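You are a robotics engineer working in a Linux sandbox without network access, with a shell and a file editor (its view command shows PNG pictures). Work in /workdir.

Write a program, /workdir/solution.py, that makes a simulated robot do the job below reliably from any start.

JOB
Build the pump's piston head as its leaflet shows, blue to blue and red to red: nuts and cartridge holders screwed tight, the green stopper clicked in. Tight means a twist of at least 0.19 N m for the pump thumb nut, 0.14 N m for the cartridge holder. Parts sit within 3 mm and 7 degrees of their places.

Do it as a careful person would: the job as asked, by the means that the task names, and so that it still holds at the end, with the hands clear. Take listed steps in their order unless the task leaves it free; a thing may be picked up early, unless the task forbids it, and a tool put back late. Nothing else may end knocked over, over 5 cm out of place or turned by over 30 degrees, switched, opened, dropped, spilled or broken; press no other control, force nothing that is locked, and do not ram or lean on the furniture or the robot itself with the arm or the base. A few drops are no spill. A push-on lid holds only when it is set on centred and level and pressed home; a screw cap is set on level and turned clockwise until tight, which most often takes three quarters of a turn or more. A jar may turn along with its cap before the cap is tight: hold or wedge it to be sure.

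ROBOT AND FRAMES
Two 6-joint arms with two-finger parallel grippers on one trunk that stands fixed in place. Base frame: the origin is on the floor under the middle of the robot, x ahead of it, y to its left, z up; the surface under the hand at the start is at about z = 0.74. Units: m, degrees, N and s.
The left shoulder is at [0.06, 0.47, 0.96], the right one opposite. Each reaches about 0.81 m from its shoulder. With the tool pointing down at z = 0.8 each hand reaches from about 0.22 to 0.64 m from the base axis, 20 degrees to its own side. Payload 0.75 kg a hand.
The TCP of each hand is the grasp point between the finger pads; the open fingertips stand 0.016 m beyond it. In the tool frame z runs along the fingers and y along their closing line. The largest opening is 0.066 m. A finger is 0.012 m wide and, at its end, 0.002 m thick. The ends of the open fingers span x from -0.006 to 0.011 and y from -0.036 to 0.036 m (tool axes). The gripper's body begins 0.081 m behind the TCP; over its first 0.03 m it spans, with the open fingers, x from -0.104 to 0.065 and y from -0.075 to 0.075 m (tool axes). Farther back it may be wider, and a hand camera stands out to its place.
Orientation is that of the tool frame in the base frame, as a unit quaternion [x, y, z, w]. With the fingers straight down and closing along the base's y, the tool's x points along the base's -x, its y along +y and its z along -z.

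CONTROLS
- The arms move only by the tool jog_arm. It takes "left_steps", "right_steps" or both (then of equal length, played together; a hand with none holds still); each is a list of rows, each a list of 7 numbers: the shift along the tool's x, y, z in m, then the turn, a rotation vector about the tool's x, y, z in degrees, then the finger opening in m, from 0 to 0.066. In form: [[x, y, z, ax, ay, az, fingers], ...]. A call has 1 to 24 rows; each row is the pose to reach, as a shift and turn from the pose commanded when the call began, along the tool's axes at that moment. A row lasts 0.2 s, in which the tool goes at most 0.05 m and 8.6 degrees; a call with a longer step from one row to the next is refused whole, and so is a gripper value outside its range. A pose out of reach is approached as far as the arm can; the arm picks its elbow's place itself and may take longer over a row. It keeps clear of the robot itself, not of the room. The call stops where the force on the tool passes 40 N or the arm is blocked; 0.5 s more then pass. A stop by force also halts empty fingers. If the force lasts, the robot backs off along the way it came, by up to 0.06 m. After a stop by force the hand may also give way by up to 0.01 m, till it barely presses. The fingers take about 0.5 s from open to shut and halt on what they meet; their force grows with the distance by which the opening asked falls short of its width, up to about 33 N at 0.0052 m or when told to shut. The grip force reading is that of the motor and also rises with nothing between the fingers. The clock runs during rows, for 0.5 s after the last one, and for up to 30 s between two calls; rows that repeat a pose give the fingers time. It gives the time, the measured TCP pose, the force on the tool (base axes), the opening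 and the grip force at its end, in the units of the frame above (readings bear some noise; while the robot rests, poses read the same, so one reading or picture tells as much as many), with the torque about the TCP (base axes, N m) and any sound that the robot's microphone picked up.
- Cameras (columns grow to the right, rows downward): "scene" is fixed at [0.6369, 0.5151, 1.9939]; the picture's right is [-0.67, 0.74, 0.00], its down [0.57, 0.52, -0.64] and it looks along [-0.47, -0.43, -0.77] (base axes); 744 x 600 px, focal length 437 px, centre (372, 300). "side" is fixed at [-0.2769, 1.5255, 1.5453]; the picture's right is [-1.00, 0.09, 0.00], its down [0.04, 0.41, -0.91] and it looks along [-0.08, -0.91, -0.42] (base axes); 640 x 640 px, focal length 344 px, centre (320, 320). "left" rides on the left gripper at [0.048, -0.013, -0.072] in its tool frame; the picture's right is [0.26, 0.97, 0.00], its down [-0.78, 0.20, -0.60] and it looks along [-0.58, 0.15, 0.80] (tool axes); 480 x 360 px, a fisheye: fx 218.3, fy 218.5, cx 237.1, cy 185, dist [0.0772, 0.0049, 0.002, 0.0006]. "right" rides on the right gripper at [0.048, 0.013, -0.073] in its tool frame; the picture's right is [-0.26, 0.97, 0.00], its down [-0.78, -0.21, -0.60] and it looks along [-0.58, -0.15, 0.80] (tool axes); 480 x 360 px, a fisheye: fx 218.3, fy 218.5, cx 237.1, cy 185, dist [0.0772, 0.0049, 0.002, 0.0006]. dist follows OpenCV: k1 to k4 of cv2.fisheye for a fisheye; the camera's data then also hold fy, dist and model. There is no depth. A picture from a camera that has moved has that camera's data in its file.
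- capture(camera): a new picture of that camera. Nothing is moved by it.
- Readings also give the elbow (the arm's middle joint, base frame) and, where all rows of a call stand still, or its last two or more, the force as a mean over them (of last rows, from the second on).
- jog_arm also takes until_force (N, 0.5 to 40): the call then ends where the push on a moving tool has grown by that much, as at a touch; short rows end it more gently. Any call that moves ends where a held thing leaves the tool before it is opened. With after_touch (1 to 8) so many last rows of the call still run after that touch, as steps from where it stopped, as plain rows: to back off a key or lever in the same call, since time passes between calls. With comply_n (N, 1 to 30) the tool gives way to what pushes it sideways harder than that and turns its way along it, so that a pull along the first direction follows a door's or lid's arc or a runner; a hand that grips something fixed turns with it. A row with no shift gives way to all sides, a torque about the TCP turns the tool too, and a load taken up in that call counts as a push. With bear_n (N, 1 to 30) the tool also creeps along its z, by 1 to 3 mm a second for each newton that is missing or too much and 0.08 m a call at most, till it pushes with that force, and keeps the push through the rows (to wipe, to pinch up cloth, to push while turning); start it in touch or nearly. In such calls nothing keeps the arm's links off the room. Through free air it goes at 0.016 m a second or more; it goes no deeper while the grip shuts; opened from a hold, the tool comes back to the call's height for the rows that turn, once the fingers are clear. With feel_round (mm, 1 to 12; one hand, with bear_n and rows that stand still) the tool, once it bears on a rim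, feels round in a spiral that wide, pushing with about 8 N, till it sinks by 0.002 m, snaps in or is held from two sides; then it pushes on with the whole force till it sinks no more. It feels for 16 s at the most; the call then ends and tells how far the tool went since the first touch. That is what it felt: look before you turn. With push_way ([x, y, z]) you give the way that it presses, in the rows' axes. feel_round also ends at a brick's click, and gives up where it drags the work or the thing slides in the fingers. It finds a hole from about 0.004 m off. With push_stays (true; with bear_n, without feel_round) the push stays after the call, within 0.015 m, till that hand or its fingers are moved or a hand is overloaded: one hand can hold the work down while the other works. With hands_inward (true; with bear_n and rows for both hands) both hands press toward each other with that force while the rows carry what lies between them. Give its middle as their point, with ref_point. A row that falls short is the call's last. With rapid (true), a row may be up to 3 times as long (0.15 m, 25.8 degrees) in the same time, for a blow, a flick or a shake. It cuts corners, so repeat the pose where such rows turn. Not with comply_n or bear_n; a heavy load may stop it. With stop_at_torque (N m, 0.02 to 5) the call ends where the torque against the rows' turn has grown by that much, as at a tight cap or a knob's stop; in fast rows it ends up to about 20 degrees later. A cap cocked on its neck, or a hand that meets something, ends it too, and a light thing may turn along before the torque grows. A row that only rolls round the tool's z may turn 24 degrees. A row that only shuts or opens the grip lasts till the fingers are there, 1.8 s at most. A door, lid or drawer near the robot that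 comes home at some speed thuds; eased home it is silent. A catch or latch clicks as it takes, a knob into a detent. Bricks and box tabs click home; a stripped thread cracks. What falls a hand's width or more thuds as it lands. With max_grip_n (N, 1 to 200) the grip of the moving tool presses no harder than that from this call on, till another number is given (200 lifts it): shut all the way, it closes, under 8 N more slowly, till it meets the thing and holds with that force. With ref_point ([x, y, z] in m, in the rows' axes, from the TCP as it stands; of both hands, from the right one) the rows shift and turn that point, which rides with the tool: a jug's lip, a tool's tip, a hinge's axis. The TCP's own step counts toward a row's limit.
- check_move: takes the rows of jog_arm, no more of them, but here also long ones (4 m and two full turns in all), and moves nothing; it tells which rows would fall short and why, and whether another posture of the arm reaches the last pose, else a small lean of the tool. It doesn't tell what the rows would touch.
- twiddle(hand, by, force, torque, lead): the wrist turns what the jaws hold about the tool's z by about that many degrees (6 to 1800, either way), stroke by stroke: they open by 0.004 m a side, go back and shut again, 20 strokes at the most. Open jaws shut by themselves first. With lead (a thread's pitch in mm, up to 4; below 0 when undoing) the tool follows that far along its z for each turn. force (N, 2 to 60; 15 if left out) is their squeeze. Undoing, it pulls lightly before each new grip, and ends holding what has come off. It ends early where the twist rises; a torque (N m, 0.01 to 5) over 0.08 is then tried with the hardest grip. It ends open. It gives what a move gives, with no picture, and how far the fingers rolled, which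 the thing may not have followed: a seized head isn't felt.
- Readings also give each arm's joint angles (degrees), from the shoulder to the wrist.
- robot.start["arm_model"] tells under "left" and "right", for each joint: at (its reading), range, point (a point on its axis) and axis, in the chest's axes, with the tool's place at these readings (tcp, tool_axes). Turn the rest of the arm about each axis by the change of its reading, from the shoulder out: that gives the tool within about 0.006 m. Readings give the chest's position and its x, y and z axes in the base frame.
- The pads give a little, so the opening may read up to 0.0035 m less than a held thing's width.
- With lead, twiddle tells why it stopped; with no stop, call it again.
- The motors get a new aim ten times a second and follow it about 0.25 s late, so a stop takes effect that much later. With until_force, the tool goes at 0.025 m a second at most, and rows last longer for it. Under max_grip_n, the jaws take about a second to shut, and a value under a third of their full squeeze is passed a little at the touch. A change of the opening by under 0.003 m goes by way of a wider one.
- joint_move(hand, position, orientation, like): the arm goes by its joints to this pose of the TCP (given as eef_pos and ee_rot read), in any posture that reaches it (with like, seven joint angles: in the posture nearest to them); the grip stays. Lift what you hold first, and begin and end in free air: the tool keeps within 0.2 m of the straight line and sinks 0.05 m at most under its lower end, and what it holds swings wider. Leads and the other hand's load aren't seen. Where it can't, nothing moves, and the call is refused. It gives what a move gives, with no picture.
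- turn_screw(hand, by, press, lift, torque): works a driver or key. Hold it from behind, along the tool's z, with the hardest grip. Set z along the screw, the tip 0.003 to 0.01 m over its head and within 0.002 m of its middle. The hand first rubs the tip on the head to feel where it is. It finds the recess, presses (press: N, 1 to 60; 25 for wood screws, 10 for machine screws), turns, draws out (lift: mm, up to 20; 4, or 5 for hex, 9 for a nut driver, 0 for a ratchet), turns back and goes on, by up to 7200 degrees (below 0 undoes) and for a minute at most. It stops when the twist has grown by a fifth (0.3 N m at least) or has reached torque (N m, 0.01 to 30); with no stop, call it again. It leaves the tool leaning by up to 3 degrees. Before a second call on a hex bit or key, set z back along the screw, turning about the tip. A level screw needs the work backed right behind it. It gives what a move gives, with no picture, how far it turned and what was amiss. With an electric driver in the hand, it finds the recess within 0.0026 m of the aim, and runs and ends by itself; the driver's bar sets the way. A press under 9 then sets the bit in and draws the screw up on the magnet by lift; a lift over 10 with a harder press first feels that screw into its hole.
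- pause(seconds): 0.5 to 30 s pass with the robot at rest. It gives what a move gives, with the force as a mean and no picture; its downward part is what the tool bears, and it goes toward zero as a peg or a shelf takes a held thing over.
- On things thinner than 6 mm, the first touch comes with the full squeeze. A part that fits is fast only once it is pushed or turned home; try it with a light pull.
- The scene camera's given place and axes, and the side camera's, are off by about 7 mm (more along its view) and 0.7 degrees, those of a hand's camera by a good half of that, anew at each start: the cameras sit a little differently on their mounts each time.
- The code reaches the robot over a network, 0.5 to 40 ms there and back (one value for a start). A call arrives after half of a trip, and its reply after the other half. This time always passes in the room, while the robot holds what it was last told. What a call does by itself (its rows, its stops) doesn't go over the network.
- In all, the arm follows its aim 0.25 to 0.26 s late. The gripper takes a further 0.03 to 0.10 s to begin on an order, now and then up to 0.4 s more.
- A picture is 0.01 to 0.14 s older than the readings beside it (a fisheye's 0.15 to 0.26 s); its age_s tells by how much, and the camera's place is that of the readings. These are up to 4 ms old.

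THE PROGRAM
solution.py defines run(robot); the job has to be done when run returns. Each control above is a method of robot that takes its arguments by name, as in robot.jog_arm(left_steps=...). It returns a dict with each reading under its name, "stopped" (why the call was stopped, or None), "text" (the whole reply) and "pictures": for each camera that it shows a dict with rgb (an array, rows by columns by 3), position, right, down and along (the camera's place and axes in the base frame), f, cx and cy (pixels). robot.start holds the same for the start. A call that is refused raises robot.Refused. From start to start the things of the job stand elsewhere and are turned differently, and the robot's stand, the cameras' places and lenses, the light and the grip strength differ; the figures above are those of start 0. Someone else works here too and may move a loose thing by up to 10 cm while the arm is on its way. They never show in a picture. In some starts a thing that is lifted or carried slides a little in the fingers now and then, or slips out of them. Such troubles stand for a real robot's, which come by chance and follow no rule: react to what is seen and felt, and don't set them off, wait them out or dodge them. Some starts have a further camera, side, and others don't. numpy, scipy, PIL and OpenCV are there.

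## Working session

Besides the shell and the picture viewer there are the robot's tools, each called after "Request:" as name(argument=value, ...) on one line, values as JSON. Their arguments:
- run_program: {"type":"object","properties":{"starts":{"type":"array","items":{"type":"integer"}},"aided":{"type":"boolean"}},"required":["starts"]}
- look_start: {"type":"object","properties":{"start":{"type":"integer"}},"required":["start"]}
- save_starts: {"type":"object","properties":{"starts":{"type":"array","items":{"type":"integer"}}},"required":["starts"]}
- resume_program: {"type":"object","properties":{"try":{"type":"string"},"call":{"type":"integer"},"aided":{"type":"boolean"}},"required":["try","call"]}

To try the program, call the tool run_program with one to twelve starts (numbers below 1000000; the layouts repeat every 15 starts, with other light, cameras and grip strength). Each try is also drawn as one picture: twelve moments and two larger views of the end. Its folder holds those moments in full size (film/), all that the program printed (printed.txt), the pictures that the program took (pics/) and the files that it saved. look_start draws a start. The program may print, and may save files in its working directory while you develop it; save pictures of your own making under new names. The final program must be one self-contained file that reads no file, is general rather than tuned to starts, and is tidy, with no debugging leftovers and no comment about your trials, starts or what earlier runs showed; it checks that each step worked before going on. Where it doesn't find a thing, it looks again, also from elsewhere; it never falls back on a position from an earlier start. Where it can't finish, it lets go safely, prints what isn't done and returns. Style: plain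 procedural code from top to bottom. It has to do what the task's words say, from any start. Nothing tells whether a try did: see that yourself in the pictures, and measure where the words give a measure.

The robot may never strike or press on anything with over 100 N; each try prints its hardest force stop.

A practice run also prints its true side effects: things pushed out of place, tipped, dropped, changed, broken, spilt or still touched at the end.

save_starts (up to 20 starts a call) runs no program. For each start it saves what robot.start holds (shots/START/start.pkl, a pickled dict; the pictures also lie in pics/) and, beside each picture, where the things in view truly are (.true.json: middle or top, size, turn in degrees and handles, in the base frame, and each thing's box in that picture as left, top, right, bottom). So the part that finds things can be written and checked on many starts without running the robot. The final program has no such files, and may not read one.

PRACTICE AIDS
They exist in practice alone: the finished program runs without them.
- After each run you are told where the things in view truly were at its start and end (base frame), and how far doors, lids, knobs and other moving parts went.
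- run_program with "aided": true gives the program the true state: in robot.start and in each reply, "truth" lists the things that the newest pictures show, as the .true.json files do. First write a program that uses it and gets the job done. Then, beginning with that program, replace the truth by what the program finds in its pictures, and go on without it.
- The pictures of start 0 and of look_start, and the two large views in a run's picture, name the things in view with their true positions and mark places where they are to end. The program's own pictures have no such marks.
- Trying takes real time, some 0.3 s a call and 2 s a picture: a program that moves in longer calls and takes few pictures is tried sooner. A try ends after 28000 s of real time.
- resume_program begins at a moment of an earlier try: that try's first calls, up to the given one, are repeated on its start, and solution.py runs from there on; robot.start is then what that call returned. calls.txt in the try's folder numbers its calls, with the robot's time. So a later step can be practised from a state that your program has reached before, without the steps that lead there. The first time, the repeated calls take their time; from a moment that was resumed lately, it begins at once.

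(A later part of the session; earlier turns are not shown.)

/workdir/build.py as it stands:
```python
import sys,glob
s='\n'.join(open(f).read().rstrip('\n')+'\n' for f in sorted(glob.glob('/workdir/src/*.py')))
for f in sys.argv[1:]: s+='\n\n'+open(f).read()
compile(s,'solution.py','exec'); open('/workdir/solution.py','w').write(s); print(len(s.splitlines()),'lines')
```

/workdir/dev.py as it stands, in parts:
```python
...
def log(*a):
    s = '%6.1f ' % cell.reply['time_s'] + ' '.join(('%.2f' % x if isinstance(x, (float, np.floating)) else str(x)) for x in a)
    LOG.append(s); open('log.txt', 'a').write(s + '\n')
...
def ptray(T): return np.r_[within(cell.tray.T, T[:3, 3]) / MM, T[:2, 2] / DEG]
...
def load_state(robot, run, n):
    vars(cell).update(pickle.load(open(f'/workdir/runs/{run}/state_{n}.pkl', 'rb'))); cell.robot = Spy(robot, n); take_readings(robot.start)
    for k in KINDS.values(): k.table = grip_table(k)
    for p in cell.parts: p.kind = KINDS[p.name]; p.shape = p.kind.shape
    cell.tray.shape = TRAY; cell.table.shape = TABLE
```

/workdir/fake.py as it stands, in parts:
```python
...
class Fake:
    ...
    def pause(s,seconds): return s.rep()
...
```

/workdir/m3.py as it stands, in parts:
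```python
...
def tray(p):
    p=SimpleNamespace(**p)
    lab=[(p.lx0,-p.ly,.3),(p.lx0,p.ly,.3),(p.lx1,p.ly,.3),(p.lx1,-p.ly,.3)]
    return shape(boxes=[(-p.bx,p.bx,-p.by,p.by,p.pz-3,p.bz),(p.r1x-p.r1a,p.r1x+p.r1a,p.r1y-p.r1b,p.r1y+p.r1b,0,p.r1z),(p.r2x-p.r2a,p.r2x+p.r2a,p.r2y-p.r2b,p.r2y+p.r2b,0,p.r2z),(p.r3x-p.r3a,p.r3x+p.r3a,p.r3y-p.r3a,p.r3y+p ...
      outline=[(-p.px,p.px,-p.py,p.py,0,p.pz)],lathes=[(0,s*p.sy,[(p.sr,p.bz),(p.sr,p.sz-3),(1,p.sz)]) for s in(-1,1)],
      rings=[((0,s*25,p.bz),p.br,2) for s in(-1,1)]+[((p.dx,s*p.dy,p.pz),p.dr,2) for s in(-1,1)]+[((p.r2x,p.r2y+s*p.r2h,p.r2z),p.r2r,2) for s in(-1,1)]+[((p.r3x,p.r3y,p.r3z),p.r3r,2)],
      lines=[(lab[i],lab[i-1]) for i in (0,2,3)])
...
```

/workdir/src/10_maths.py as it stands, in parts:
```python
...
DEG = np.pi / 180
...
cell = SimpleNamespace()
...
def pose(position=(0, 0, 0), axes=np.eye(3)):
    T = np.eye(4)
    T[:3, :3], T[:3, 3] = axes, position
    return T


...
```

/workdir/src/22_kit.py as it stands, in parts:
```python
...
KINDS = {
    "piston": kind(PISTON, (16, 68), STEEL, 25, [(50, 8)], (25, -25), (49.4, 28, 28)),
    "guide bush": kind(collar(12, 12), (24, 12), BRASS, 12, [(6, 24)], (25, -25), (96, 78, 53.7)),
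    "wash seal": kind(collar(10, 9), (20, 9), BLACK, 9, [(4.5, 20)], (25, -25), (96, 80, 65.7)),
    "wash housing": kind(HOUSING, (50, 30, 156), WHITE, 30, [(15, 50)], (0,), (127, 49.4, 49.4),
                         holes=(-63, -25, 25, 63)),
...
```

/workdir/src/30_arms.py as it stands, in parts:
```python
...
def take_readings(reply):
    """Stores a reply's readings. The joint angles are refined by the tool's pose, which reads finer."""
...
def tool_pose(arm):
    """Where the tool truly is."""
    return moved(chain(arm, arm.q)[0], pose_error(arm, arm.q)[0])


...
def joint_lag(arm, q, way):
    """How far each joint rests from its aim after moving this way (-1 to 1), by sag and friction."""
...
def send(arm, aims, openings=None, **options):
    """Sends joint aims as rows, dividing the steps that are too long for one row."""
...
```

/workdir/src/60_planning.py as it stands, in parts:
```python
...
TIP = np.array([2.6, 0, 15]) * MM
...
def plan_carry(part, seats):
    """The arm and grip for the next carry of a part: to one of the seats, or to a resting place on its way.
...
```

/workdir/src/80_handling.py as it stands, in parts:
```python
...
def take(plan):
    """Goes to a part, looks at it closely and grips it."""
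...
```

```bash
cd /workdir && cat src/40_edges.py src/50_finding.py
```

```text
# ---------------------------------------------------------------- fitting shapes to pictures

def project(view, points):
    """Pixels at which a fisheye view shows points."""
    local = within(view.C, points)
    radius = np.hypot(local[..., 0], local[..., 1]) + 1e-12
    angle = np.arctan2(radius, local[..., 2])
    bent = angle * np.polyval([*view.dist[::-1], 1], np.minimum(angle, 1.6) ** 2)
    return view.centre + view.focal * local[..., :2] * (bent / radius)[..., None]


def sight(view, pixels):
    """Directions in which a view looks at pixels."""
    flat = (np.asarray(pixels, float) - view.centre) / view.focal
    angles = np.linspace(0, 1.6, 400)
    angle = np.interp(length(flat), angles * np.polyval([*view.dist[::-1], 1], angles ** 2), angles)[..., None]
    return np.concatenate([unit(flat) * np.sin(angle), np.cos(angle)], -1) @ view.C[:3, :3].T


def sample(image, pixels):
    """Bilinear samples at a table of pixels; zero outside the picture."""
    pixels = np.asarray(pixels, np.float32)
    return cv2.remap(image, pixels[..., 0], pixels[..., 1], cv2.INTER_LINEAR)


def hidden(eye, points, bodies, shrink=0.4 * MM):
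    """Tells for each point whether a body stands between it and the eye."""
    covered = np.zeros(len(points), bool)
    for body in bodies:
        start = within(body.T, eye)
        ray = within(body.T, points) - start + 1e-12
        for box in body.shape.boxes:
            a, b = (box[:3] - box[3:] + shrink - start) / ray, (box[:3] + box[3:] - shrink - start) / ray
            covered |= np.maximum(np.minimum(a, b).max(1), 0) < np.minimum(np.maximum(a, b).min(1), 1)
        flat = ray[:, 0] ** 2 + ray[:, 1] ** 2
        for x, y, z0, z1, r0, r1 in body.shape.cones:
            offset = start[:2] - (x, y)
            middle = -(ray[:, :2] @ offset) / flat
            half = np.sqrt(np.maximum(middle ** 2 - (offset @ offset - (min(r0, r1) - shrink) ** 2) / flat, 0))
            a, b = (z0 + shrink - start[2]) / ray[:, 2], (z1 - shrink - start[2]) / ray[:, 2]
            covered |= (np.maximum(np.maximum(middle - half, np.minimum(a, b)), 0)
                        < np.minimum(np.minimum(middle + half, np.maximum(a, b)), 1))
    return covered


def contours(body, eye):
    """Points, directions and numbers of the edges that a body turns to the eye."""
    local = within(body.T, eye)
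    edges = body.shape.edges
    towards = local - edges[:, :3]
    edges = edges[~(((towards * edges[:, 6:9]).sum(1) > 0) & ((towards * edges[:, 9:12]).sum(1) > 0))]
    points, ways, numbers = [edges[:, :3]], [edges[:, 3:6]], [edges[:, 12]]
    for index, (x, y, z0, z1, r0, r1) in enumerate(body.shape.cones):
        ratio = (r0 + (r1 - r0) * (local[2] - z0) / (z1 - z0)) / length(local[:2] - (x, y))
        for side in (-1, 1) if abs(ratio) < 0.9 else ():
            angle = heading(local[:2] - (x, y)) + side * np.arccos(ratio)
            a, b = (np.array([x + r * np.cos(angle), y + r * np.sin(angle), z]) for r, z in ((r0, z0), (r1, z1)))
            n = max(2, int((z1 - z0) / MM))
            points.append(a + np.outer((np.arange(n) + 0.5) / n, b - a))
            ways.append(np.tile(unit(b - a), (n, 1)))
            numbers.append(np.full(n, 500 + 2 * index + (side > 0)))
    return carried(body.T, np.vstack(points)), np.vstack(ways) @ body.T[:3, :3].T, np.concatenate(numbers)


def visible_edges(view, bodies, blockers, spacing):
    """Edge points of the bodies that the view shows, about spacing pixels apart."""
    eye = view.C[:3, 3]
    found = [contours(body, eye) for body in bodies]
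    points, ways = np.vstack([f[0] for f in found]), np.vstack([f[1] for f in found])
    numbers = np.concatenate([f[2] + 1000 * i for i, f in enumerate(found)])
    pixels = project(view, points)
    run = np.cumsum(np.minimum(length(np.diff(pixels, axis=0, prepend=pixels[:1])), spacing)) // spacing
    keep = np.flatnonzero((np.diff(run, prepend=-1) > 0) & (sample(view.clear, pixels[None])[0] > 0.99))
    keep = keep[~hidden(eye, points[keep], bodies)]
    keep = keep[~hidden(eye, points[keep], blockers, -0.3 * MM)]
    return points[keep], ways[keep], numbers[keep]


def edge_responses(view, points, ways, reach):
    """How sharply the picture changes across each edge point, in half-pixel steps out to reach."""
    pixels = project(view, points)
    along = unit(project(view, points + 1e-4 * ways) - pixels)
    across = along[:, ::-1] * (1, -1)
    line = pixels[:, None] + np.arange(-2 * reach - 1, 2 * reach + 2)[:, None] / 2 * across[:, None]
    profile = sum(sample(view.image, line + shift * along[:, None]) for shift in (-1.2, 0, 1.2)) / 3
    response = length(profile[:, 2:] - profile[:, :-2]) / view.grain
    return pixels, across, response, sample(view.clear, line[:, 1:-1]) > 0.5


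def edge_peaks(response, clear, reach):
    """Offsets and merits of the strongest few edges along each line."""
    before, here, after = response[:, :-2], response[:, 1:-1], response[:, 2:]
    strength = np.where((here > before) & (here >= after) & clear[:, 1:-1], here, 0)
    offset = (np.arange(here.shape[1]) + 1 + 0.5 * (after - before) / np.maximum(2 * here - before - after, 1e-6)) / 2
    best = np.argsort(-strength, axis=1)[:, :2 + reach // 3]
    strength = np.take_along_axis(strength, best, 1)
    merit = strength ** 2 / (strength ** 2 + 4) * (strength > 1) * (strength / (strength[:, :1] + 1e-6)) ** 0.35
    return np.clip(np.take_along_axis(offset, best, 1) - reach, -reach, reach), merit


def register(sets, centre, mean, covariance, reach):
    """The small rigid step about centre that lays edge points onto the edges in their pictures.

    sets holds (view, points, directions). Several guesses drawn from the prior are refined together
    and the best one is kept. Gives the step, its covariance and each point's merit.
    """
    slopes, offsets, merits = [], [], []
    for view, points, ways in sets:
        pixels, across, response, clear = edge_responses(view, points, ways, reach)
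        slope = np.stack([((project(view, points + 1e-5 * e) - pixels) * across).sum(1) / 1e-5 for e in np.eye(3)], 1)
        slopes.append(np.c_[slope, np.cross(points - centre, slope)])
        offset, merit = edge_peaks(response, clear, reach)
        offsets.append(offset)
        merits.append(merit)
    root = np.linalg.cholesky(covariance)
    slope, merit = np.vstack(slopes), np.vstack(merits).astype(np.float32)
    offset = (np.vstack(offsets) - (slope @ mean)[:, None]).astype(np.float32)
    slope = slope @ root
    outer = (slope[:, :, None] * slope[:, None, :]).reshape(-1, 36)
    # Neighbouring points share their errors, so many points count for less than their number.
    trust = 1 / (0.25 + len(slope) / 250)
    guesses = np.linalg.solve(root, -mean)[None]
    widths = [1.5, 1.0, 0.7, 0.7]
    if reach > 4:
        guesses = np.vstack([guesses, np.random.default_rng(0).normal(size=(10 * reach, 6))])
        widths = [reach / 5 + 1, reach / 6 + 1, reach / 10 + 1, 1.5] + widths
    rows = np.arange(len(slope))
    for width in widths:
        miss = offset - (guesses @ slope.T).astype(np.float32)[:, :, None]
        fits = merit * np.exp(np.float32(-0.5 / width ** 2) * miss ** 2)
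        weight, aim = fits.max(2), offset[rows, fits.argmax(2)]
        order = np.argsort(0.5 * (guesses ** 2).sum(1) - trust * weight.sum(1))[:max(4, len(guesses) // 2)]
        weight, aim = weight[order], aim[order]
        normal = trust * (weight @ outer).reshape(-1, 6, 6) + np.eye(6)
        guesses = np.linalg.solve(normal, trust * ((weight * aim) @ slope)[:, :, None])[:, :, 0]
    return mean + root @ guesses[0], root @ np.linalg.inv(normal[0]) @ root.T, weight[0]


def fit_camera(view, landmarks, blockers, covariance, reaches=(8, 3)):
    """Corrects view.C so that the landmarks fit the picture. Sets view.spread and view.match."""
    prior = view.C
    view.spread, view.match, view.support = covariance, 0.0, 0.0
    for reach in reaches:
        points, ways, _ = visible_edges(view, landmarks, blockers, 3 if reach < 5 else 6)
        if len(points) < 15:
            return
        step, view.spread, merit = register([(view, points, ways)], view.C[:3, 3], step_between(prior, view.C),
                                            covariance, reach)
        view.C = moved(view.C, -step)
        view.match, view.support = merit.mean(), merit.sum()


def fit_body(views, form, prior, covariance, blockers, reaches=(8, 3)):
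    """Where a shape stands, from views that are located. Gives its pose, spread and match."""
    body = SimpleNamespace(shape=form, T=prior, spread=covariance, match=0.0)
    for reach in reaches:
        sets = [(view, *visible_edges(view, [body], blockers, 1.5 if reach < 5 else 2.5)[:2]) for view in views]
        sets = [each for each in sets if len(each[1]) > 5]
        if not sets:
            break
        step, body.spread, merit = register(sets, body.T[:3, 3], step_between(body.T, prior), covariance, reach)
        body.T, body.match = moved(body.T, step), merit.sum() / max(len(merit), 40)
    return body


def develop(picture, camera):
    """A view: the smoothed picture with its lens, its grain and the camera's pose."""
    rgb = picture["rgb"].astype(np.float32)
    view = SimpleNamespace(C=camera, focal=np.array([picture["f"], picture["fy"]]), dist=np.array(picture["dist"]),
                           centre=np.array([picture["cx"], picture["cy"]]), image=cv2.GaussianBlur(rgb, (0, 0), 0.6))
    rows, columns = np.indices(rgb.shape[:2])
    inside = length((np.dstack([columns, rows]) - view.centre) / view.focal) < 1.13
    inside[:2], inside[-2:], inside[:, :2], inside[:, -2:] = False, False, False, False
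    view.clear = inside.astype(np.float32)
    view.grain = 1.0 + 0.7 * np.median(length(np.diff(view.image[40:-40:3, 60:-60], axis=1)))
    return view


# ---------------------------------------------------------------- finding things

def find_tray(views):
    """The tray's pose, roughly, from where the views show green on the table; None if they show too little."""
    pitch = 5 * MM
    places = plan_grid((0.1, -0.7), (0.95, 0.7), pitch)
    points = np.dstack([places, np.full(places.shape[:2], TRAY_FLOOR)])
    green, seen = 0, 0.5
    for view in views:
        pixels = project(view, points)
        colours, clear = sample(view.image, pixels), sample(view.clear, pixels)
        table = colours[(clear > 0.99) & (places[..., 0] > 0.28) & (np.abs(places[..., 1]) < 0.55)]
        r, g, b = np.moveaxis(colours / np.percentile(table, 80, axis=0), -1, 0)
        green, seen = green + clear * (((g > 1.14 * r) & (g > 0.97 * b)) - 0.3), seen + clear
    best, found = 0.15, None
    for yaw in np.arange(-30, 31) * DEG:
        local = plan_grid((-0.4, -0.4), (0.401, 0.401), pitch) @ rot_z(yaw)[:2, :2]
        inside = ((local > TRAY_LOW) & (local < TRAY_HIGH)).all(-1)
        score = cv2.filter2D(green / seen, -1, inside / inside.sum(), borderType=cv2.BORDER_CONSTANT)
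        if score.max() > best:
            best, found = score.max(), pose(points.reshape(-1, 3)[score.argmax()], rot_z(yaw))
    return found


def find_leaflet(views):
    """Fits the leaflet, which leans back behind the tray."""
    views = nearest_views(views, carried(cell.tray.T, (0.18, 0, 0.05)), 8)
    guesses = [cell.tray.T @ pose((0.16, y, -2 * MM), rot_y(28 * DEG)) for y in np.linspace(-0.2, 0.2, 9)]
    return max((fit_body(views, LEAFLET, guess, spread((20, 25, 1), (0.1, 1, 4)), [cell.tray], (24, 8, 3))
                for guess in guesses), key=lambda body: body.match)


def nearest_views(views, point, count=6):
    showing = [view for view in views if sample(view.clear, project(view, point)[None, None])[0, 0] > 0.99]
    return sorted(showing, key=lambda view: length(view.C[:3, 3] - point))[:count]


def coloured(view, colour):
    """1 where a view shows this colour, else 0."""
    (hue, saturation, value), (hues, saturations, values) = np.moveaxis(view.tint, -1, 0), colour
    return view.clear * (((hue - hues[0]) % 360 <= hues[1] - hues[0]) & (value >= values[0]) & (value < values[1])
                         & (saturation >= saturations[0]) & (saturation < saturations[1]))


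def colour_share(views, points, colour, blockers=()):
    """The share of these points' images that have the colour; a half if none is in sight."""
    hits, seen = 0.05, 0.1
    for view in views:
        pixels = project(view, points)[None]
        free = ~hidden(view.C[:3, 3], points, blockers)
        hits, seen = hits + sample(coloured(view, colour), pixels)[0] @ free, seen + sample(view.clear, pixels)[0] @ free
    return hits / seen


def inner_points(kind):
    """Points inside a part, which show its colour from all sides."""
    return np.array([(0.6 * kind.radius * np.cos(a), 0.6 * max(kind.radius, kind.long / 2) * np.sin(a), z)
                     for a in np.arange(8) * np.pi / 4 for z in kind.face * np.array([0.8, 1])])


def likely_places(views, kind, places, lying):
    """A map of how much each place looks like this kind of part, and the part's likely heading there."""
    points = floor_points(places, kind.radius + stand_heights(places) if lying else kind.face)
    colour, dots, total = 0, 0, 1e-3
    for view in views:
        pixels, ray = project(view, points), view.C[:3, 3] - points
        weight = sample(view.clear, pixels) * (0.2 * ray[..., 2] / (ray ** 2).sum(-1)) ** 3
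        colour, total = colour + weight * sample(coloured(view, kind.colour), pixels), total + weight
        dots = dots + weight * sample(view.dots, pixels)
    pitch = places[1, 0, 0] - places[0, 0, 0]
    half = np.array([kind.radius, (kind.height if lying else kind.long) / 2])
    size = (int(length(half) / pitch) + 7) * pitch
    yaws = np.arange(0, 180, 5 if kind.long else 15 if lying else 180) * DEG
    scores = []
    for yaw in yaws:
        local = plan_grid((-size, -size), (size + pitch / 2, size + pitch / 2), pitch) @ rot_z(yaw)[:2, :2]
        beyond = (np.abs(local) - half).max(-1) if half[1] else length(local) - kind.radius
        face, around = beyond < -MM, (beyond > 3 * MM) & (beyond < 9 * MM)
        contrast = 1 - cv2.filter2D(colour / total, -1, around / around.sum())
        if len(kind.holes) and not lying:
            holes = sum(length(local - (0, y)) < 2.1 * MM for y in kind.holes)
            contrast = 0.3 * contrast + np.clip(
                3 * cv2.filter2D(dots / total, -1, holes / holes.sum() - 1.5 * face / face.sum()), 0, 0.7)
        scores.append(contrast * cv2.filter2D(colour / total, -1, face / face.sum()))
    return np.max(scores, 0), yaws[np.argmax(scores, 0)]


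def resting_poses(kind, place, yaw, lying):
    """The ways in which a part may rest at a place, each with its spread."""
    level = pose(floor_points(place), cell.tray.T[:3, :3] @ rot_z(yaw))
    if lying:
        return [(level @ pose((rise + kind.radius) * UP, rot_x(side * np.pi / 2)) @ pose(-kind.height / 2 * UP),
                 spread((5, 5, 1.5), (3, 3, 8))) for side in (-1, 1) for rise in {0, stand_heights(place)}]
    if kind.long:
        return [(level @ pose(axes=rot_z(turn)), spread((3, 3, 1), (0.7, 0.7, 3))) for turn in (0, np.pi)]
    poses = [(level, spread((2.5, 2.5, 0.3), 0.2))]
    beyond = np.r_[place - TRAY_HIGH, TRAY_LOW - place]
    if abs(beyond.max()) < kind.radius + 5 * MM and kind.height < 2 * kind.radius:
        outward = rot_z(beyond.argmax() * np.pi / 2)
        poses += [(level @ pose((kind.height / 2 + 3 * MM) * UP, outward @ rot_y(lean * DEG)) @ pose(-kind.height / 2 * UP),
                   spread(2.5, 8)) for lean in (-12, 18, 38)]
    return poses


def fit_part(views, name, prior, covariance, blockers, reaches=(8, 3, 3)):
    """A part fitted to views. Its quality tells how well edges and colour agree with them."""
    kind = KINDS[name]
    part = fit_body(views, kind.shape, prior, covariance, blockers, reaches)
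    part.name, part.kind, part.fitted = name, kind, False
    part.colouring = colour_share(views, carried(part.T, inner_points(kind)), kind.colour, blockers)
    part.quality = part.match * (0.6 + 0.4 * part.colouring)
    return part


def fit_seated(views, name, seat, highest, blockers):
    """A part fitted on its guide, anywhere from its seat up to this height over it."""
    doubt = spread((0.3, 0.3, 1.5), 0.4 if KINDS[name].long else 1)
    return max((fit_part(views, name, shifted(seat, height * UP), doubt, blockers, (4, 3, 3))
                for height in np.arange(0, max(highest, 0) + 4 * MM, 3 * MM)), key=lambda fit: fit.quality)


def dot_share(views, T):
    """How well the pump head's blue and red dots show where they would with the head at T."""
    return np.mean([colour_share(views, carried(T, np.array([(-18.5, y, 33.5)]) * MM), colour)
                    for y, colour in ((25, BLUE), (-25, RED))])


def detect(views, name, lying=False):
    """The places where the views may show a part of this kind that is not yet known, best first."""
    kind, pitch = KINDS[name], 2 * MM
    places = plan_grid((-0.26, -0.58), (0.3, 0.58), pitch)
    score, yaws = likely_places(views, kind, places, lying)
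    known, stout = [cell.leaflet, cell.tray] + cell.parts, kind.radius > 9 * MM
    middles = floor_points(places, (8 * MM if stout else 12 * MM) + lying * stand_heights(places))
    taken = gaps(np.dstack([middles, np.full(score.shape, stout * 5 * MM)]), known) < 0
    behind = within(cell.leaflet.T, floor_points(places))
    score[taken | ((behind[..., 0] > 0) & (np.abs(behind[..., 1]) < 0.21))] = 0
    candidates = [(place, 0, 0.6) for place in PISTON_STANDS if name == "piston" and not lying]
    while len(candidates) < 5 and score.max() > 0.12:
        best = np.unravel_index(score.argmax(), score.shape)
        candidates.append((places[best], yaws[best], score[best]))
        score[length(places - places[best]) < max(2 * kind.radius, lying * kind.height / 2)] = 0
    found = []
    for place, yaw, likeness in candidates:
        near = nearest_views(views, floor_points(place, kind.face))
        fits = [fit_part(near, name, *each, known) for each in resting_poses(kind, place, yaw, lying)]
        part = max(fits, key=lambda fit: fit.quality * (1.15 if tilt(fit.T) < DEG else 1)
                   + (dot_share(near, fit.T) if name == "pump head" else 0))
        part.score = part.match * np.sqrt(part.colouring * likeness)
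        found.append(part)
    return sorted(found, key=lambda part: -part.score)


def missing(name):
    """How many parts of this kind are not accounted for."""
    return len(KINDS[name].seats) - sum(part.name == name for part in cell.parts)


def take_stock(views):
    """Lists the loose parts that the views show: standing before lying ones, large and plain ones first."""
    cell.parts = [part for part in cell.parts if part.fitted]
    names = sorted(KINDS, key=lambda name: (not KINDS[name].long, KINDS[name].colour[1][0] == 0, -KINDS[name].height))
    label = SimpleNamespace(T=cell.tray.T, shape=LABEL)
    for lying, name in itertools.product((False, True), names):
        kind = KINDS[name]
        if not missing(name) or (lying and kind.long):
            continue
        for part in detect(views, name, lying):
            others = cell.parts + [label] * (lying and kind.colour == STEEL)
            apart = gaps(np.r_[carried(part.T, kind.height / 2 * UP), 0], others) > 4 * MM
            if missing(name) and apart and part.score > (0.45 if kind.long else 0.33):
                cell.parts.append(part)
```

```bash
cd /workdir && cat dev.py hooks.py ed.py; cat lg.sh w1.sh w2.py
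```

```text
import pickle, time, json, traceback
np.set_printoptions(precision=2, suppress=True, linewidth=200)
LOG = []
def log(*a):
    s = '%6.1f ' % cell.reply['time_s'] + ' '.join(('%.2f' % x if isinstance(x, (float, np.floating)) else str(x)) for x in a)
    LOG.append(s); open('log.txt', 'a').write(s + '\n')
def mmdeg(s): return np.r_[s[:3] / MM, s[3:] / DEG]
def intray(T): return mmdeg(step_between(np.eye(4), inverse(cell.tray.T) @ T))
def ptray(T): return np.r_[within(cell.tray.T, T[:3, 3]) / MM, T[:2, 2] / DEG]
NV = [0]
def snap(v, name, bodies=None):
    im = cv2.resize(v.image.astype('u1')[..., ::-1].copy(), None, fx=2, fy=2, interpolation=cv2.INTER_CUBIC)
    bodies = [cell.tray] + cell.parts if bodies is None else bodies
    if bodies:
        for q in project(v, visible_edges(v, bodies, [], 2)[0]): im[int(round(q[1] * 2 + .5)), int(round(q[0] * 2 + .5))] = (255, 0, 255)
    NV[0] += 1
    cv2.imwrite('v%03d_%s.jpg' % (NV[0], name.replace(' ', '_')), im[::-1, ::-1], [cv2.IMWRITE_JPEG_QUALITY, 93])
def err(arm): return mmdeg(pose_error(arm, arm.q)[0])
import re as _re
class Spy:
    def __init__(s, robot, n=0): s.r = robot; s.n = n; s.start = robot.start; s.Refused = robot.Refused; s.seen = set()
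    def __getattr__(s, name):
        def f(**k):
            s.n += 1; r = getattr(s.r, name)(**k)
            for line in r['text'].split('\n'):
                key = _re.sub(r'[-\d.]+', '#', line)
                if name != 'capture' and not _re.match(r'(left_|right_|time_s|chest|left joints|right joints)', line) and (key not in s.seen or _re.search('short|sound|heard|stop|click|thud|slid|left the', line)):
                    s.seen.add(key); log('   TEXT', s.n, name, line[:400])
            return r
        return f
def save_state():
    d = dict(vars(cell)); d.pop('robot'); d.pop('reply'); pickle.dump(d, open('state_%d.pkl' % cell.robot.n, 'wb')); log('STATE', cell.robot.n)
def load_state(robot, run, n):
    vars(cell).update(pickle.load(open(f'/workdir/runs/{run}/state_{n}.pkl', 'rb'))); cell.robot = Spy(robot, n); take_readings(robot.start)
    for k in KINDS.values(): k.table = grip_table(k)
    for p in cell.parts: p.kind = KINDS[p.name]; p.shape = p.kind.shape
    cell.tray.shape = TRAY; cell.table.shape = TABLE
# dev-only hooks
def wrap(name):
    def deco(f):
        old = globals()[name]; globals()[name] = lambda *a, **k: f(old, *a, **k)
    return deco
LAST = SimpleNamespace(view=None, fits=[])
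def keep(tag, part):
    v = LAST.view; snap(v, tag + '_' + part.name.split()[-1])
    with open('views.pkl', 'ab') as f:
        pickle.dump(dict(tag=tag, nv=NV[0], n=v.n, hand=v.arm.hand, C=v.C, q=v.q, opening=v.arm.opening, mount=v.arm.mount, name=part.name, T=part.T, prior=LAST.prior, tray=cell.tray.T, spread=v.spread, C0=v.C0, spread0=v.spread0,
                         parts=[(p.name, p.T, p.fitted) for p in without(cell.parts, part)]), f)
    return 'v%d cam %.2f/%d' % (NV[0], v.match, v.support) + ' fits ' + ' '.join('%.2f/%.2f' % (f.match, f.quality) for f in LAST.fits)
@wrap('locate')
def _(old, v):
    v.C0, v.spread0 = v.C, v.spread; old(v)
    if not v.located: log('   unlocated', v.match, v.support)
@wrap('look')
def _(old, arm):
    v = LAST.view = old(arm); v.n = cell.robot.n; LAST.fits = []; return v
@wrap('fit_part')
def _(old, views, name, prior, *a):
    f = old(views, name, prior, *a)
    if not LAST.fits: LAST.prior = prior
    LAST.fits.append(f); return f
@wrap('take_stock')
def _(old, views):
    m = old(views); log('STOCK missing', [k for k in KINDS if missing(k)], '; '.join('%s %.2f %s' % (p.name, p.score, ptray(p.T).round().astype(int)) for p in cell.parts if not p.fitted))
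    pickle.dump(dict(tray=cell.tray.T, leaflet=cell.leaflet.T, views=[(v.n, v.arm.hand, v.C, v.q, v.arm.mount) for v in views], parts=[(p.name, p.T, p.fitted) for p in cell.parts]), open('stock_%d.pkl' % cell.robot.n, 'wb')); return m
@wrap('see_part')
def _(old, arm, part, *a):
    T = part.T
    try: return old(arm, part, *a)
    finally: log('  see', keep('see', part), 'moved', mmdeg(step_between(T, part.T)))
@wrap('see_hold')
def _(old, arm):
    s = old(arm); log('  hold', keep('hold', arm.load), 'moved', mmdeg(s), 'camjump', mmdeg(step_between(LAST.view.C0 @ inverse(arm.mount) @ arm.hold, arm.load.T))[:3], 'at', ptray(arm.load.T)); return s
@wrap('see_seated')
def _(old, arm, part, seat):
    try: return old(arm, part, seat)
    finally: log('  SEATED', part.name, keep('seat', part), mmdeg(step_between(seat, part.T)))
def st(arm, tag, frame=None, goal=None):
    r = cell.reply; T = tool_pose(arm); tq = np.array(r[arm.hand + '_ft_torque'])
    F = T @ (frame if frame is not None else arm.hold if arm.load else pose(TIP))
    log('   ' + tag, ptray(F) if goal is None else mmdeg(step_between(goal, F)), 'F', np.array(r[arm.hand + '_contact_force']), 'w %.1f' % (arm.opening / MM))
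@wrap('steer')
def _(old, arm, frame, goal, press=0.):
    old(arm, frame, goal, press); st(arm, 'press' if press else 'steer', frame, None if press else goal)
@wrap('sink')
def _(old, arm, depth, *a):
    old(arm, depth, *a); st(arm, 'sink %.0f' % (depth / MM))
@wrap('glide')
def _(old, arm, goal, *a, **k):
    old(arm, goal, *a, **k); st(arm, 'glide', pose(TIP), goal @ pose(TIP))
@wrap('take')
def _(old, plan):
    G = plan.part.T @ plan.grip
    log('TAKE', plan.part.name, plan.arm.hand, 'cost', plan.cost, 'direct', plan.direct, 'from', ptray(plan.part.T), 'lean %.0f' % (np.arctan2(-plan.grip[2, 0], -plan.grip[2, 2]) / DEG), 'q', (posture(plan.arm, G) / DEG).round(), 'to', ptray(plan.target)[:2].round())
    try: old(plan)
    finally: st(plan.arm, 'gripped %.0f N' % cell.reply[plan.arm.hand + '_grasp_force'], pose(TIP), plan.part.T @ plan.grip @ pose(TIP))
@wrap('work_in')
def _(old, arm, entry, depth):
    n = cell.robot.n; r = old(arm, entry, depth); log('  WORKED', arm.load.name, 'calls', cell.robot.n - n, 'reached', r / MM, 'of', depth / MM, 'q', (arm.q / DEG).round()); return r
@wrap('plan_strokes')
def _(old, part, seat):
    p = old(part, seat); log('STROKES', p.arm.hand, p.lean / DEG, p.azimuths[[0, -1]] / DEG); return p
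@wrap('twist')
def _(old, arm, centre):
    r = old(arm, centre); T = tool_pose(arm)
    log('   twist', r, 'tz', cell.reply[arm.hand + '_ft_torque'][2], ptray(T @ pose(TIP))[:3], 'az %.0f' % (heading(-T[:3, 0]) / DEG), 'w %.1f' % (arm.opening / MM)); return r
@wrap('quick_stroke')
def _(old, plan, centre):
    r = old(plan, centre)
    if r: log('  SNUG'); twist(plan.arm, centre)
    return r
@wrap('slow_stroke')
def _(old, plan, centre, goal):
    n = cell.robot.n; r = old(plan, centre, goal); log('  TIGHT', r, 'goal', goal, 'steps', cell.robot.n - n); return r
@wrap('guess_aim')
def _(old, arm): old(arm); st(arm, 'guess', pose(TIP))
@wrap('fit_seated')
def _(old, views, *a):
    f = old(views, *a)
    if len(views) != 1: log('  GUIDE', f.name, len(views), f.match, f.quality, ptray(f.T))
    return f
@wrap('fit')
def _(old, name, y):
    cell.step = (name, y); save_state(); log('FIT', name, y); return old(name, y)
@wrap('wake')
def _(old, robot): old(Spy(robot))
_print = print
def print(*a): log('PRINT', *a); _print(*a)
RESUME = None
@wrap('run')
def _(old, robot):
    global wake, meet_tray, survey, fit
    t0 = time.time()
    try:
        if RESUME:
            load_state(robot, *RESUME); s0, f0, step = survey, fit, cell.step; order = [(n, y) for n, k in KINDS.items() for y in k.seats]
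            wake = lambda r: None; meet_tray = lambda: None; survey = lambda *a: s0(*a) if a else None
            fit = lambda n, y: f0(n, y) if order.index(step) <= order.index((n, y)) < order.index(step) + STEPS else None
        old(robot)
    except Exception: log(traceback.format_exc()); _print('CRASH', traceback.format_exc()[-300:])
    log('END real', time.time() - t0, 'cpu', time.process_time())
STEPS = 99
def sub(f,a,b):
    s=open(f).read(); assert s.count(a)==1,(f,a,s.count(a)); open(f,'w').write(s.replace(a,b))
def cut(f,a,b,new):
    s=open(f).read(); i=s.index(a); j=s.index(b,i) if b else len(s); open(f,'w').write(s[:i]+new+s[j:])
# lg.sh run t0 t1 [width]
awk -v a=$2 -v b=$3 '$1+0>=a && $1+0<=b' runs/$1/log.txt | grep -v "stops so far\|STATE" | sed 's/  */ /g; s/\[ /[/g; s/camjump \[[^]]*\] //; s/\(\.[0-9]\)[0-9]\([] ]\)/\1\2/g' | cut -c1-${4:-140}
for r in runs/$1*; do echo -n "$(basename $r): "; grep WORKED $r/log.txt | sed 's/.*WORKED \(.*\) calls \([0-9]*\) reached \([-0-9.]*\) of \([0-9.]*\).*/\1|\2|\3|\4/' | awk -F'|' '{n=split($1,a," "); printf "%s%s:%d", substr(a[1],1,1),substr(a[n],1,2),$2; if($3<$4-1.5) printf "(%.0f/%.0f)",$3,$4; printf " "}'; echo; done
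import sys,glob,re
for r in sorted(glob.glob(f'runs/{sys.argv[1]}*')):
    s=''
    for l in open(r+'/log.txt'):
        w=l.split()
        if 'STROKES' in l: s+='\n'+r[-3:]+' '+name[:4]+' '+w[2][0]+' '+w[3][:2]+': '; k=0
        elif ' FIT ' in l: name=w[2]
        elif ' twist ' in l:
            k+=1
            if k<4 or k>100: s+='%s/%s '%(w[2].replace('0.','.'),w[4].replace('0.','.'))
        elif 'SNUG' in l: s+='(%d)| '%(k%100); k=100
        elif 'TIGHT' in l: s+=w[2]+' '; k=0
    print(s,end='')
```

```bash
cd /workdir && ls runs | tail -12; grep -n "PRINT\|stopped" runs/018_start56/log.txt | cut -c1-230 | head -14; grep "FIT pump head" runs/018_start56/log.txt
```

```text
015_start29
015_start38
016_start15
017_start15
018_start45
018_start46
018_start47
018_start48
018_start51
018_start52
018_start53
018_start56
156: 279.9 PRINT Looking again, as the right arm was stopped: it fell short.
158: 279.9    TEXT 215 jog_arm stopped in row 3 (right hand): the force on the tool passed its limit at 40 N (the readings are from after the stop); the commanded pose is now the measured one
160: 281.0 PRINT Looking again, as the right arm was stopped: stopped in row 3 (right hand): the force on the tool passed its limit at 40 N (the readings are from after the stop); the commanded pose is now the measured one.
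163: 282.2 PRINT Looking again, as the right arm was stopped: it fell short.
166: 283.3 PRINT Looking again, as the right arm was stopped: it fell short.
168: 283.3    TEXT 218 jog_arm stopped in row 3 (right hand): the force on the tool passed its limit at 40 N (the readings are from after the stop); the commanded pose is now the measured one
170: 284.3 PRINT Looking again, as the right arm was stopped: stopped in row 3 (right hand): the force on the tool passed its limit at 40 N (the readings are from after the stop); the commanded pose is now the measured one.
173: 285.4 PRINT Gave up, as the right arm was stopped: it fell short. Not done: pump head, thumb nut, thumb nut, inlet cartridge, outlet cartridge, cartridge holder, cartridge holder, stopper.
176: 286.6    TEXT 221 jog_arm stopped in row 3 (right hand): the force on the tool passed its limit at 40 N (the readings are from after the stop); the commanded pose is now the measured one
178: 288.8 PRINT The hands are not clear yet, as the right arm was stopped: stopped in row 3 (right hand): the force on the tool passed its limit at 40 N (the readings are from after the stop); the commanded pose is now the measur
181: 290.0 PRINT The hands are not clear yet, as the right arm was stopped: it fell short.
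 262.6 FIT pump head 0.00
```

```bash
cd /workdir && head -c 1500 runs/018_start56/calls.txt; echo; ls runs/018_start56 | grep -v "^v[0-9]\|state_"
```

```text
1 1.2 s joint_move
2 1.2 s capture
3 2.8 s joint_move
4 2.8 s capture
5 5.7 s jog_arm
6 7.2 s jog_arm
7 7.3 s capture
8 9.3 s jog_arm
9 9.3 s capture
10 11.1 s jog_arm
11 11.1 s capture
12 13.1 s jog_arm
13 13.2 s capture
14 15.1 s jog_arm
15 15.2 s capture
16 16.9 s jog_arm
17 17.0 s capture
18 18.8 s jog_arm
19 18.8 s capture
20 20.8 s jog_arm
21 20.8 s capture
22 22.6 s jog_arm
23 22.6 s capture
24 26.4 s jog_arm
25 30.1 s jog_arm
26 30.2 s capture
27 32.0 s jog_arm
28 32.1 s capture
29 33.6 s jog_arm
30 33.7 s capture
31 35.5 s jog_arm
32 35.5 s capture
33 37.5 s jog_arm
34 37.5 s capture
35 39.3 s jog_arm
36 39.3 s capture
37 41.3 s jog_arm
38 41.3 s capture
39 43.1 s jog_arm
40 43.1 s capture
41 44.9 s jog_arm
42 45.0 s capture
43 62.5 s jog_arm
44 64.8 s jog_arm
45 64.8 s capture
46 66.4 s jog_arm
47 67.8 s jog_arm
48 68.9 s jog_arm
49 72.8 s jog_arm
50 72.8 s capture
51 74.4 s jog_arm
52 74.5 s capture
53 75.5 s jog_arm
54 76.4 s jog_arm
55 77.4 s jog_arm
56 78.5 s jog_arm
57 79.8 s jog_arm
58 80.6 s jog_arm
59 81.9 s jog_arm
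60 83.1 s jog_arm
61 83.1 s capture
62 86.7 s jog_arm
63 86.7 s capture
64 88.3 s jog_arm
65 89.2 s jog_arm
66 90.6 s jog_arm
67 91.8 s jog_arm
68 96.0 s jog_arm
69 96.0 s capture
70 97.7 s jog_arm
71 97.7 s capture
72 98.7 s jog_arm
73 99.7 s jog_arm
74 100.6 s jog_arm
75 101.5 s jog_arm
76 102.7 s jog_arm
77 103.8 s jog_arm
78 104.6 s jog_arm
79 105.7 s jog_arm
80 106.8 s jog_arm
81 106.9 s capture
82 110.1 s jog_arm
83 110.2 s capture
84 111.8
calls.txt
film
film.png
log.txt
pics
printed.txt
solution.py
stock_42.pkl
views.pkl
```

```bash
cd /workdir && bash lg.sh 018_start56 262 292 200; echo; grep -n "PRINT" runs/018_start47/log.txt | cut -c1-130 | head -8;  grep -n "PRINT" runs/018_start48/log.txt | cut -c1-130 | head -8
```

```text
 262.6 SEATED piston seal v36 cam 0.83/578 fits 0.75/0.7 0.74/0.7 0.45/0.4 [0.0 -0.5 0.6 0.3 0.0 -0. ]
 262.6 FIT pump head 0.00
 262.6 TAKE pump head right cost 9.0 direct False from [72.6 -213.9 0.4 -0.0 0.1] lean 30 q [25. 64. 43. 31. 65. -80.] to [-132. -22.]
 274.7 see v37 cam 0.75/262 fits 0.79/0.7 0.79/0.7 moved [-0.4 0.6 -0.9 0.3 0.1 0.0]
 276.4 glide [1.4 0.4 1.8 0.1 -0.5 0.1] F [-5.9 -4.2 3.4] w 66.0
 277.4 steer [0.2 0.0 -0.4 0.0 -0.2 -0.0] F [-6.6 -2.8 2.3] w 66.0
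 278.7 gripped 33 N [0.1 0.0 -0.4 0.0 -0.1 -0.0] F [-3.4 -1.7 3.9] w 49.6
 279.9 guess [64.1 -218.9 20.9 -4.2 27.3] F [15.9 7.1 -15.1] w 49.6
 279.9 PRINT Looking again, as the right arm was stopped: it fell short.
 279.9 TEXT 215 jog_arm stopped in row 3 (right hand): the force on the tool passed its limit at 40 N (the readings are from after the stop); the commanded pose is now the measured one
 281.0 guess [62.1 -221.6 21.8 -4.9 26.6] F [7.6 2.8 -1.9] w 49.6
 281.0 PRINT Looking again, as the right arm was stopped: stopped in row 3 (right hand): the force on the tool passed its limit at 40 N (the readings are from after the stop); the commanded pose is no
 282.2 guess [59.2 -223.0 30.8 -5.8 26.1] F [1.2 1.3 -8.9] w 49.6
 282.2 PRINT Looking again, as the right arm was stopped: it fell short.
 283.3 guess [57.6 -224.7 39.6 -6.6 25.5] F [25.7 12.4 -15.7] w 49.6
 283.3 PRINT Looking again, as the right arm was stopped: it fell short.
 283.3 TEXT 218 jog_arm stopped in row 3 (right hand): the force on the tool passed its limit at 40 N (the readings are from after the stop); the commanded pose is now the measured one
 284.3 guess [57.9 -225.5 43.3 -6.6 25.3] F [2.7 0.6 -1. ] w 49.6
 284.3 PRINT Looking again, as the right arm was stopped: stopped in row 3 (right hand): the force on the tool passed its limit at 40 N (the readings are from after the stop); the commanded pose is no
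 285.4 guess [55.1 -227.2 47.9 -7.3 24.8] F [1.9 0.6 -8.8] w 49.6
 285.4 PRINT Gave up, as the right arm was stopped: it fell short. Not done: pump head, thumb nut, thumb nut, inlet cartridge, outlet cartridge, cartridge holder, cartridge holder, stopper.
 286.6 TEXT 221 jog_arm stopped in row 3 (right hand): the force on the tool passed its limit at 40 N (the readings are from after the stop); the commanded pose is now the measured one
 288.8 guess [38.0 -238.3 60.6 -12.1 21.8] F [-0.8 -0.2 -2.7] w 49.6
 288.8 PRINT The hands are not clear yet, as the right arm was stopped: stopped in row 3 (right hand): the force on the tool passed its limit at 40 N (the readings are from after the stop); the comman
 290.0 guess [36.4 -239.7 70.1 -12.3 21.5] F [17.7 8.3 -7. ] w 49.6
 290.0 PRINT The hands are not clear yet, as the right arm was stopped: it fell short.

167: 298.7 PRINT Looking again, as the left arm was stopped: stopped in row 5 (left hand): the force on the tool passed its limit 
170: 299.8 PRINT Looking again, as the left arm was stopped: it fell short.
349: 520.8 PRINT Looking again, as the thumb nut is not where it was expected.
429: 635.2 PRINT Looking again, as the left hand doesn't hold the thumb nut.
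481: 726.8 PRINT Looking again, as no loose thumb nut is to be seen.
532: 823.9 PRINT Looking again, as no loose thumb nut is to be seen.
584: 921.4 PRINT Looking again, as no loose thumb nut is to be seen.
635:1018.3 PRINT Gave up, as no loose thumb nut is to be seen. Not done: thumb nut, inlet cartridge, outlet cartridge, cartridge h
419: 929.6 PRINT Looking again, as the right arm was stopped: it fell short.
426: 940.8 PRINT Looking again, as the stopper is not where it was expected.
505:1074.5 PRINT Looking again, as the left arm was stopped: stopped in row 1 (left hand): the held thing left the tool; the comma
510:1164.0 PRINT Looking again, as no loose stopper is to be seen.
517:1254.8 PRINT Looking again, as no hand can get the stopper to its place.
522:1346.2 PRINT Gave up, as no loose stopper is to be seen. Not done: stopper.
```

```bash
cd /workdir && grep -B1 "FIT pump head" runs/018_start56/log.txt && cat > x1.py <<'EOF'
def run(robot):
    load_state(robot, '018_start56', N0)
    name = 'pump head'; seat = cell.tray.T @ pose((0, 0, KINDS[name].seat_z))
    part = [p for p in cell.parts if p.name == name][0]
    plan = plan_carry(part, [seat]); take(plan); arm = plan.arm
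    def show(tag): log(tag, 'q', arm.q / DEG, 'lag', (arm.q - arm.aim) / DEG, 'F', np.array(cell.reply[arm.hand + '_contact_force']), 'z', ptray(tool_pose(arm) @ pose(TIP))[2])
    def go(d, n=2):
        try: send(arm, [arm.aim + np.array(d) * DEG * (i + 1) / n for i in range(n)])
        except Trouble as t: log('T', t)
    global guess_aim
    g0 = guess_aim
    guess_aim = lambda arm: g0(arm) if cell.reply['stopped'] else None
    show('start'); log('model', joint_lag(arm, arm.q, -np.ones(6)) / DEG, joint_lag(arm, arm.q, np.ones(6)) / DEG)
    for i in range(11):
        go([0, -1, 0, 0, 0, 0]); show('up')
        if i > 3: take_readings(cell.robot.pause(seconds=1)); show('  pause')
    for i in range(6):
        go([0, 1, 0, 0, 0, 0]); show('down')
    go([0, -7, 0, 0, 0, 0], 3); show('jump')
    for i in range(3): take_readings(cell.robot.pause(seconds=0.5)); show('  pause')
    for i in range(8):
        go([0, -6, 9, 0, 0, 0], 4); show('in'); take_readings(cell.robot.pause(seconds=1)); show('  pause'); log('model', joint_lag(arm, arm.q, -np.ones(6)) / DEG, joint_lag(arm, arm.q, np.ones(6)) / DEG)
    for i in range(4):
        go([0, 9, -13.5, 0, 0, 0], 4); show('out')
EOF
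N=$(grep -B1 "FIT pump head" runs/018_start56/log.txt | head -1 | awk '{print $3}'); echo "N0=$N" >> x1.py; python3 build.py dev.py hooks.py x1.py; tail -1 x1.py
```

```text
 262.6 STATE 207
 262.6 FIT pump head 0.00
1827 lines
N0=207
```

Request:
resume_program(try="018_start56", call=207)

```text
start 56: the program ran to its end; ended at 337 s after 53 calls; force stops 1, the hardest at 40 N; side effects: ph head is still touched; picture: runs/019_start56/film.png
truly, at the start (base frame, m): pump piston middle [0.44, 0.4, 0.78], turned -90.0 degrees; guide bush middle [0.338, 0.084, 0.752], turned -89.0 degrees; wash seal middle [0.404, 0.292, 0.75], turned -79.0 degrees; piston seal middle [0.276, 0.227, 0.744], turned -8.0 degrees; pump piston middle [0.44, 0.35, 0.78], turned -90.0 degrees; guide bush middle [0.383, 0.429, 0.752], turned -151.0 degrees; wash seal middle [0.353, 0.522, 0.744], turned 174.0 degrees; piston seal middle [0.413, 0.206, 0.75], turned -95.0 degrees; wash housing middle [0.54, 0.325, 0.761], turned -90.0 degrees; pump head middle [0.578, -0.114, 0.767], turned 94.0 degrees; inlet check cartridge middle [0.348, -0.033, 0.762], turned -169.0 degrees; outlet check cartridge middle [0.342, -0.115, 0.762], turned 81.0 degrees; pump thumb nut middle [0.395, -0.213, 0.754], turned -85.0 degrees; cartridge holder middle [0.511, -0.121, 0.765], turned 36.0 degrees; pump thumb nut middle [0.322, 0.175, 0.754], turned -1.0 degrees; cartridge holder middle [0.269, 0.137, 0.759], turned 68.0 degrees
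truly, at the end (base frame, m): pump piston middle [0.505, 0.075, 0.808], turned -125.0 degrees; piston seal middle [0.505, 0.075, 0.83], turned -73.0 degrees; pump piston middle [0.505, 0.125, 0.808], turned -143.0 degrees; piston seal middle [0.505, 0.125, 0.83], turned -90.0 degrees; wash housing middle [0.505, 0.101, 0.811], turned -90.0 degrees; pump head middle [0.566, -0.12, 0.838], turned 94.0 degrees; inlet check cartridge middle [0.348, -0.033, 0.762], turned -169.0 degrees; outlet check cartridge middle [0.342, -0.115, 0.762], turned 81.0 degrees; pump thumb nut middle [0.395, -0.213, 0.754], turned -85.0 degrees; cartridge holder middle [0.511, -0.121, 0.765], turned 36.0 degrees; pump thumb nut middle [0.322, 0.175, 0.754], turned -1.0 degrees; cartridge holder middle [0.269, 0.137, 0.759], turned 68.0 degrees; purge stopper middle [0.313, -0.08, 0.776], turned -54.0 degrees; piston head leaflet middle [0.736, 0.029, 0.873], turned -93.0 degrees; pump drive block middle [0.505, 0.1, 0.809], turned -90.0 degrees; pump kit tray middle [0.455, 0.1, 0.752], turned -90.0 degrees
```

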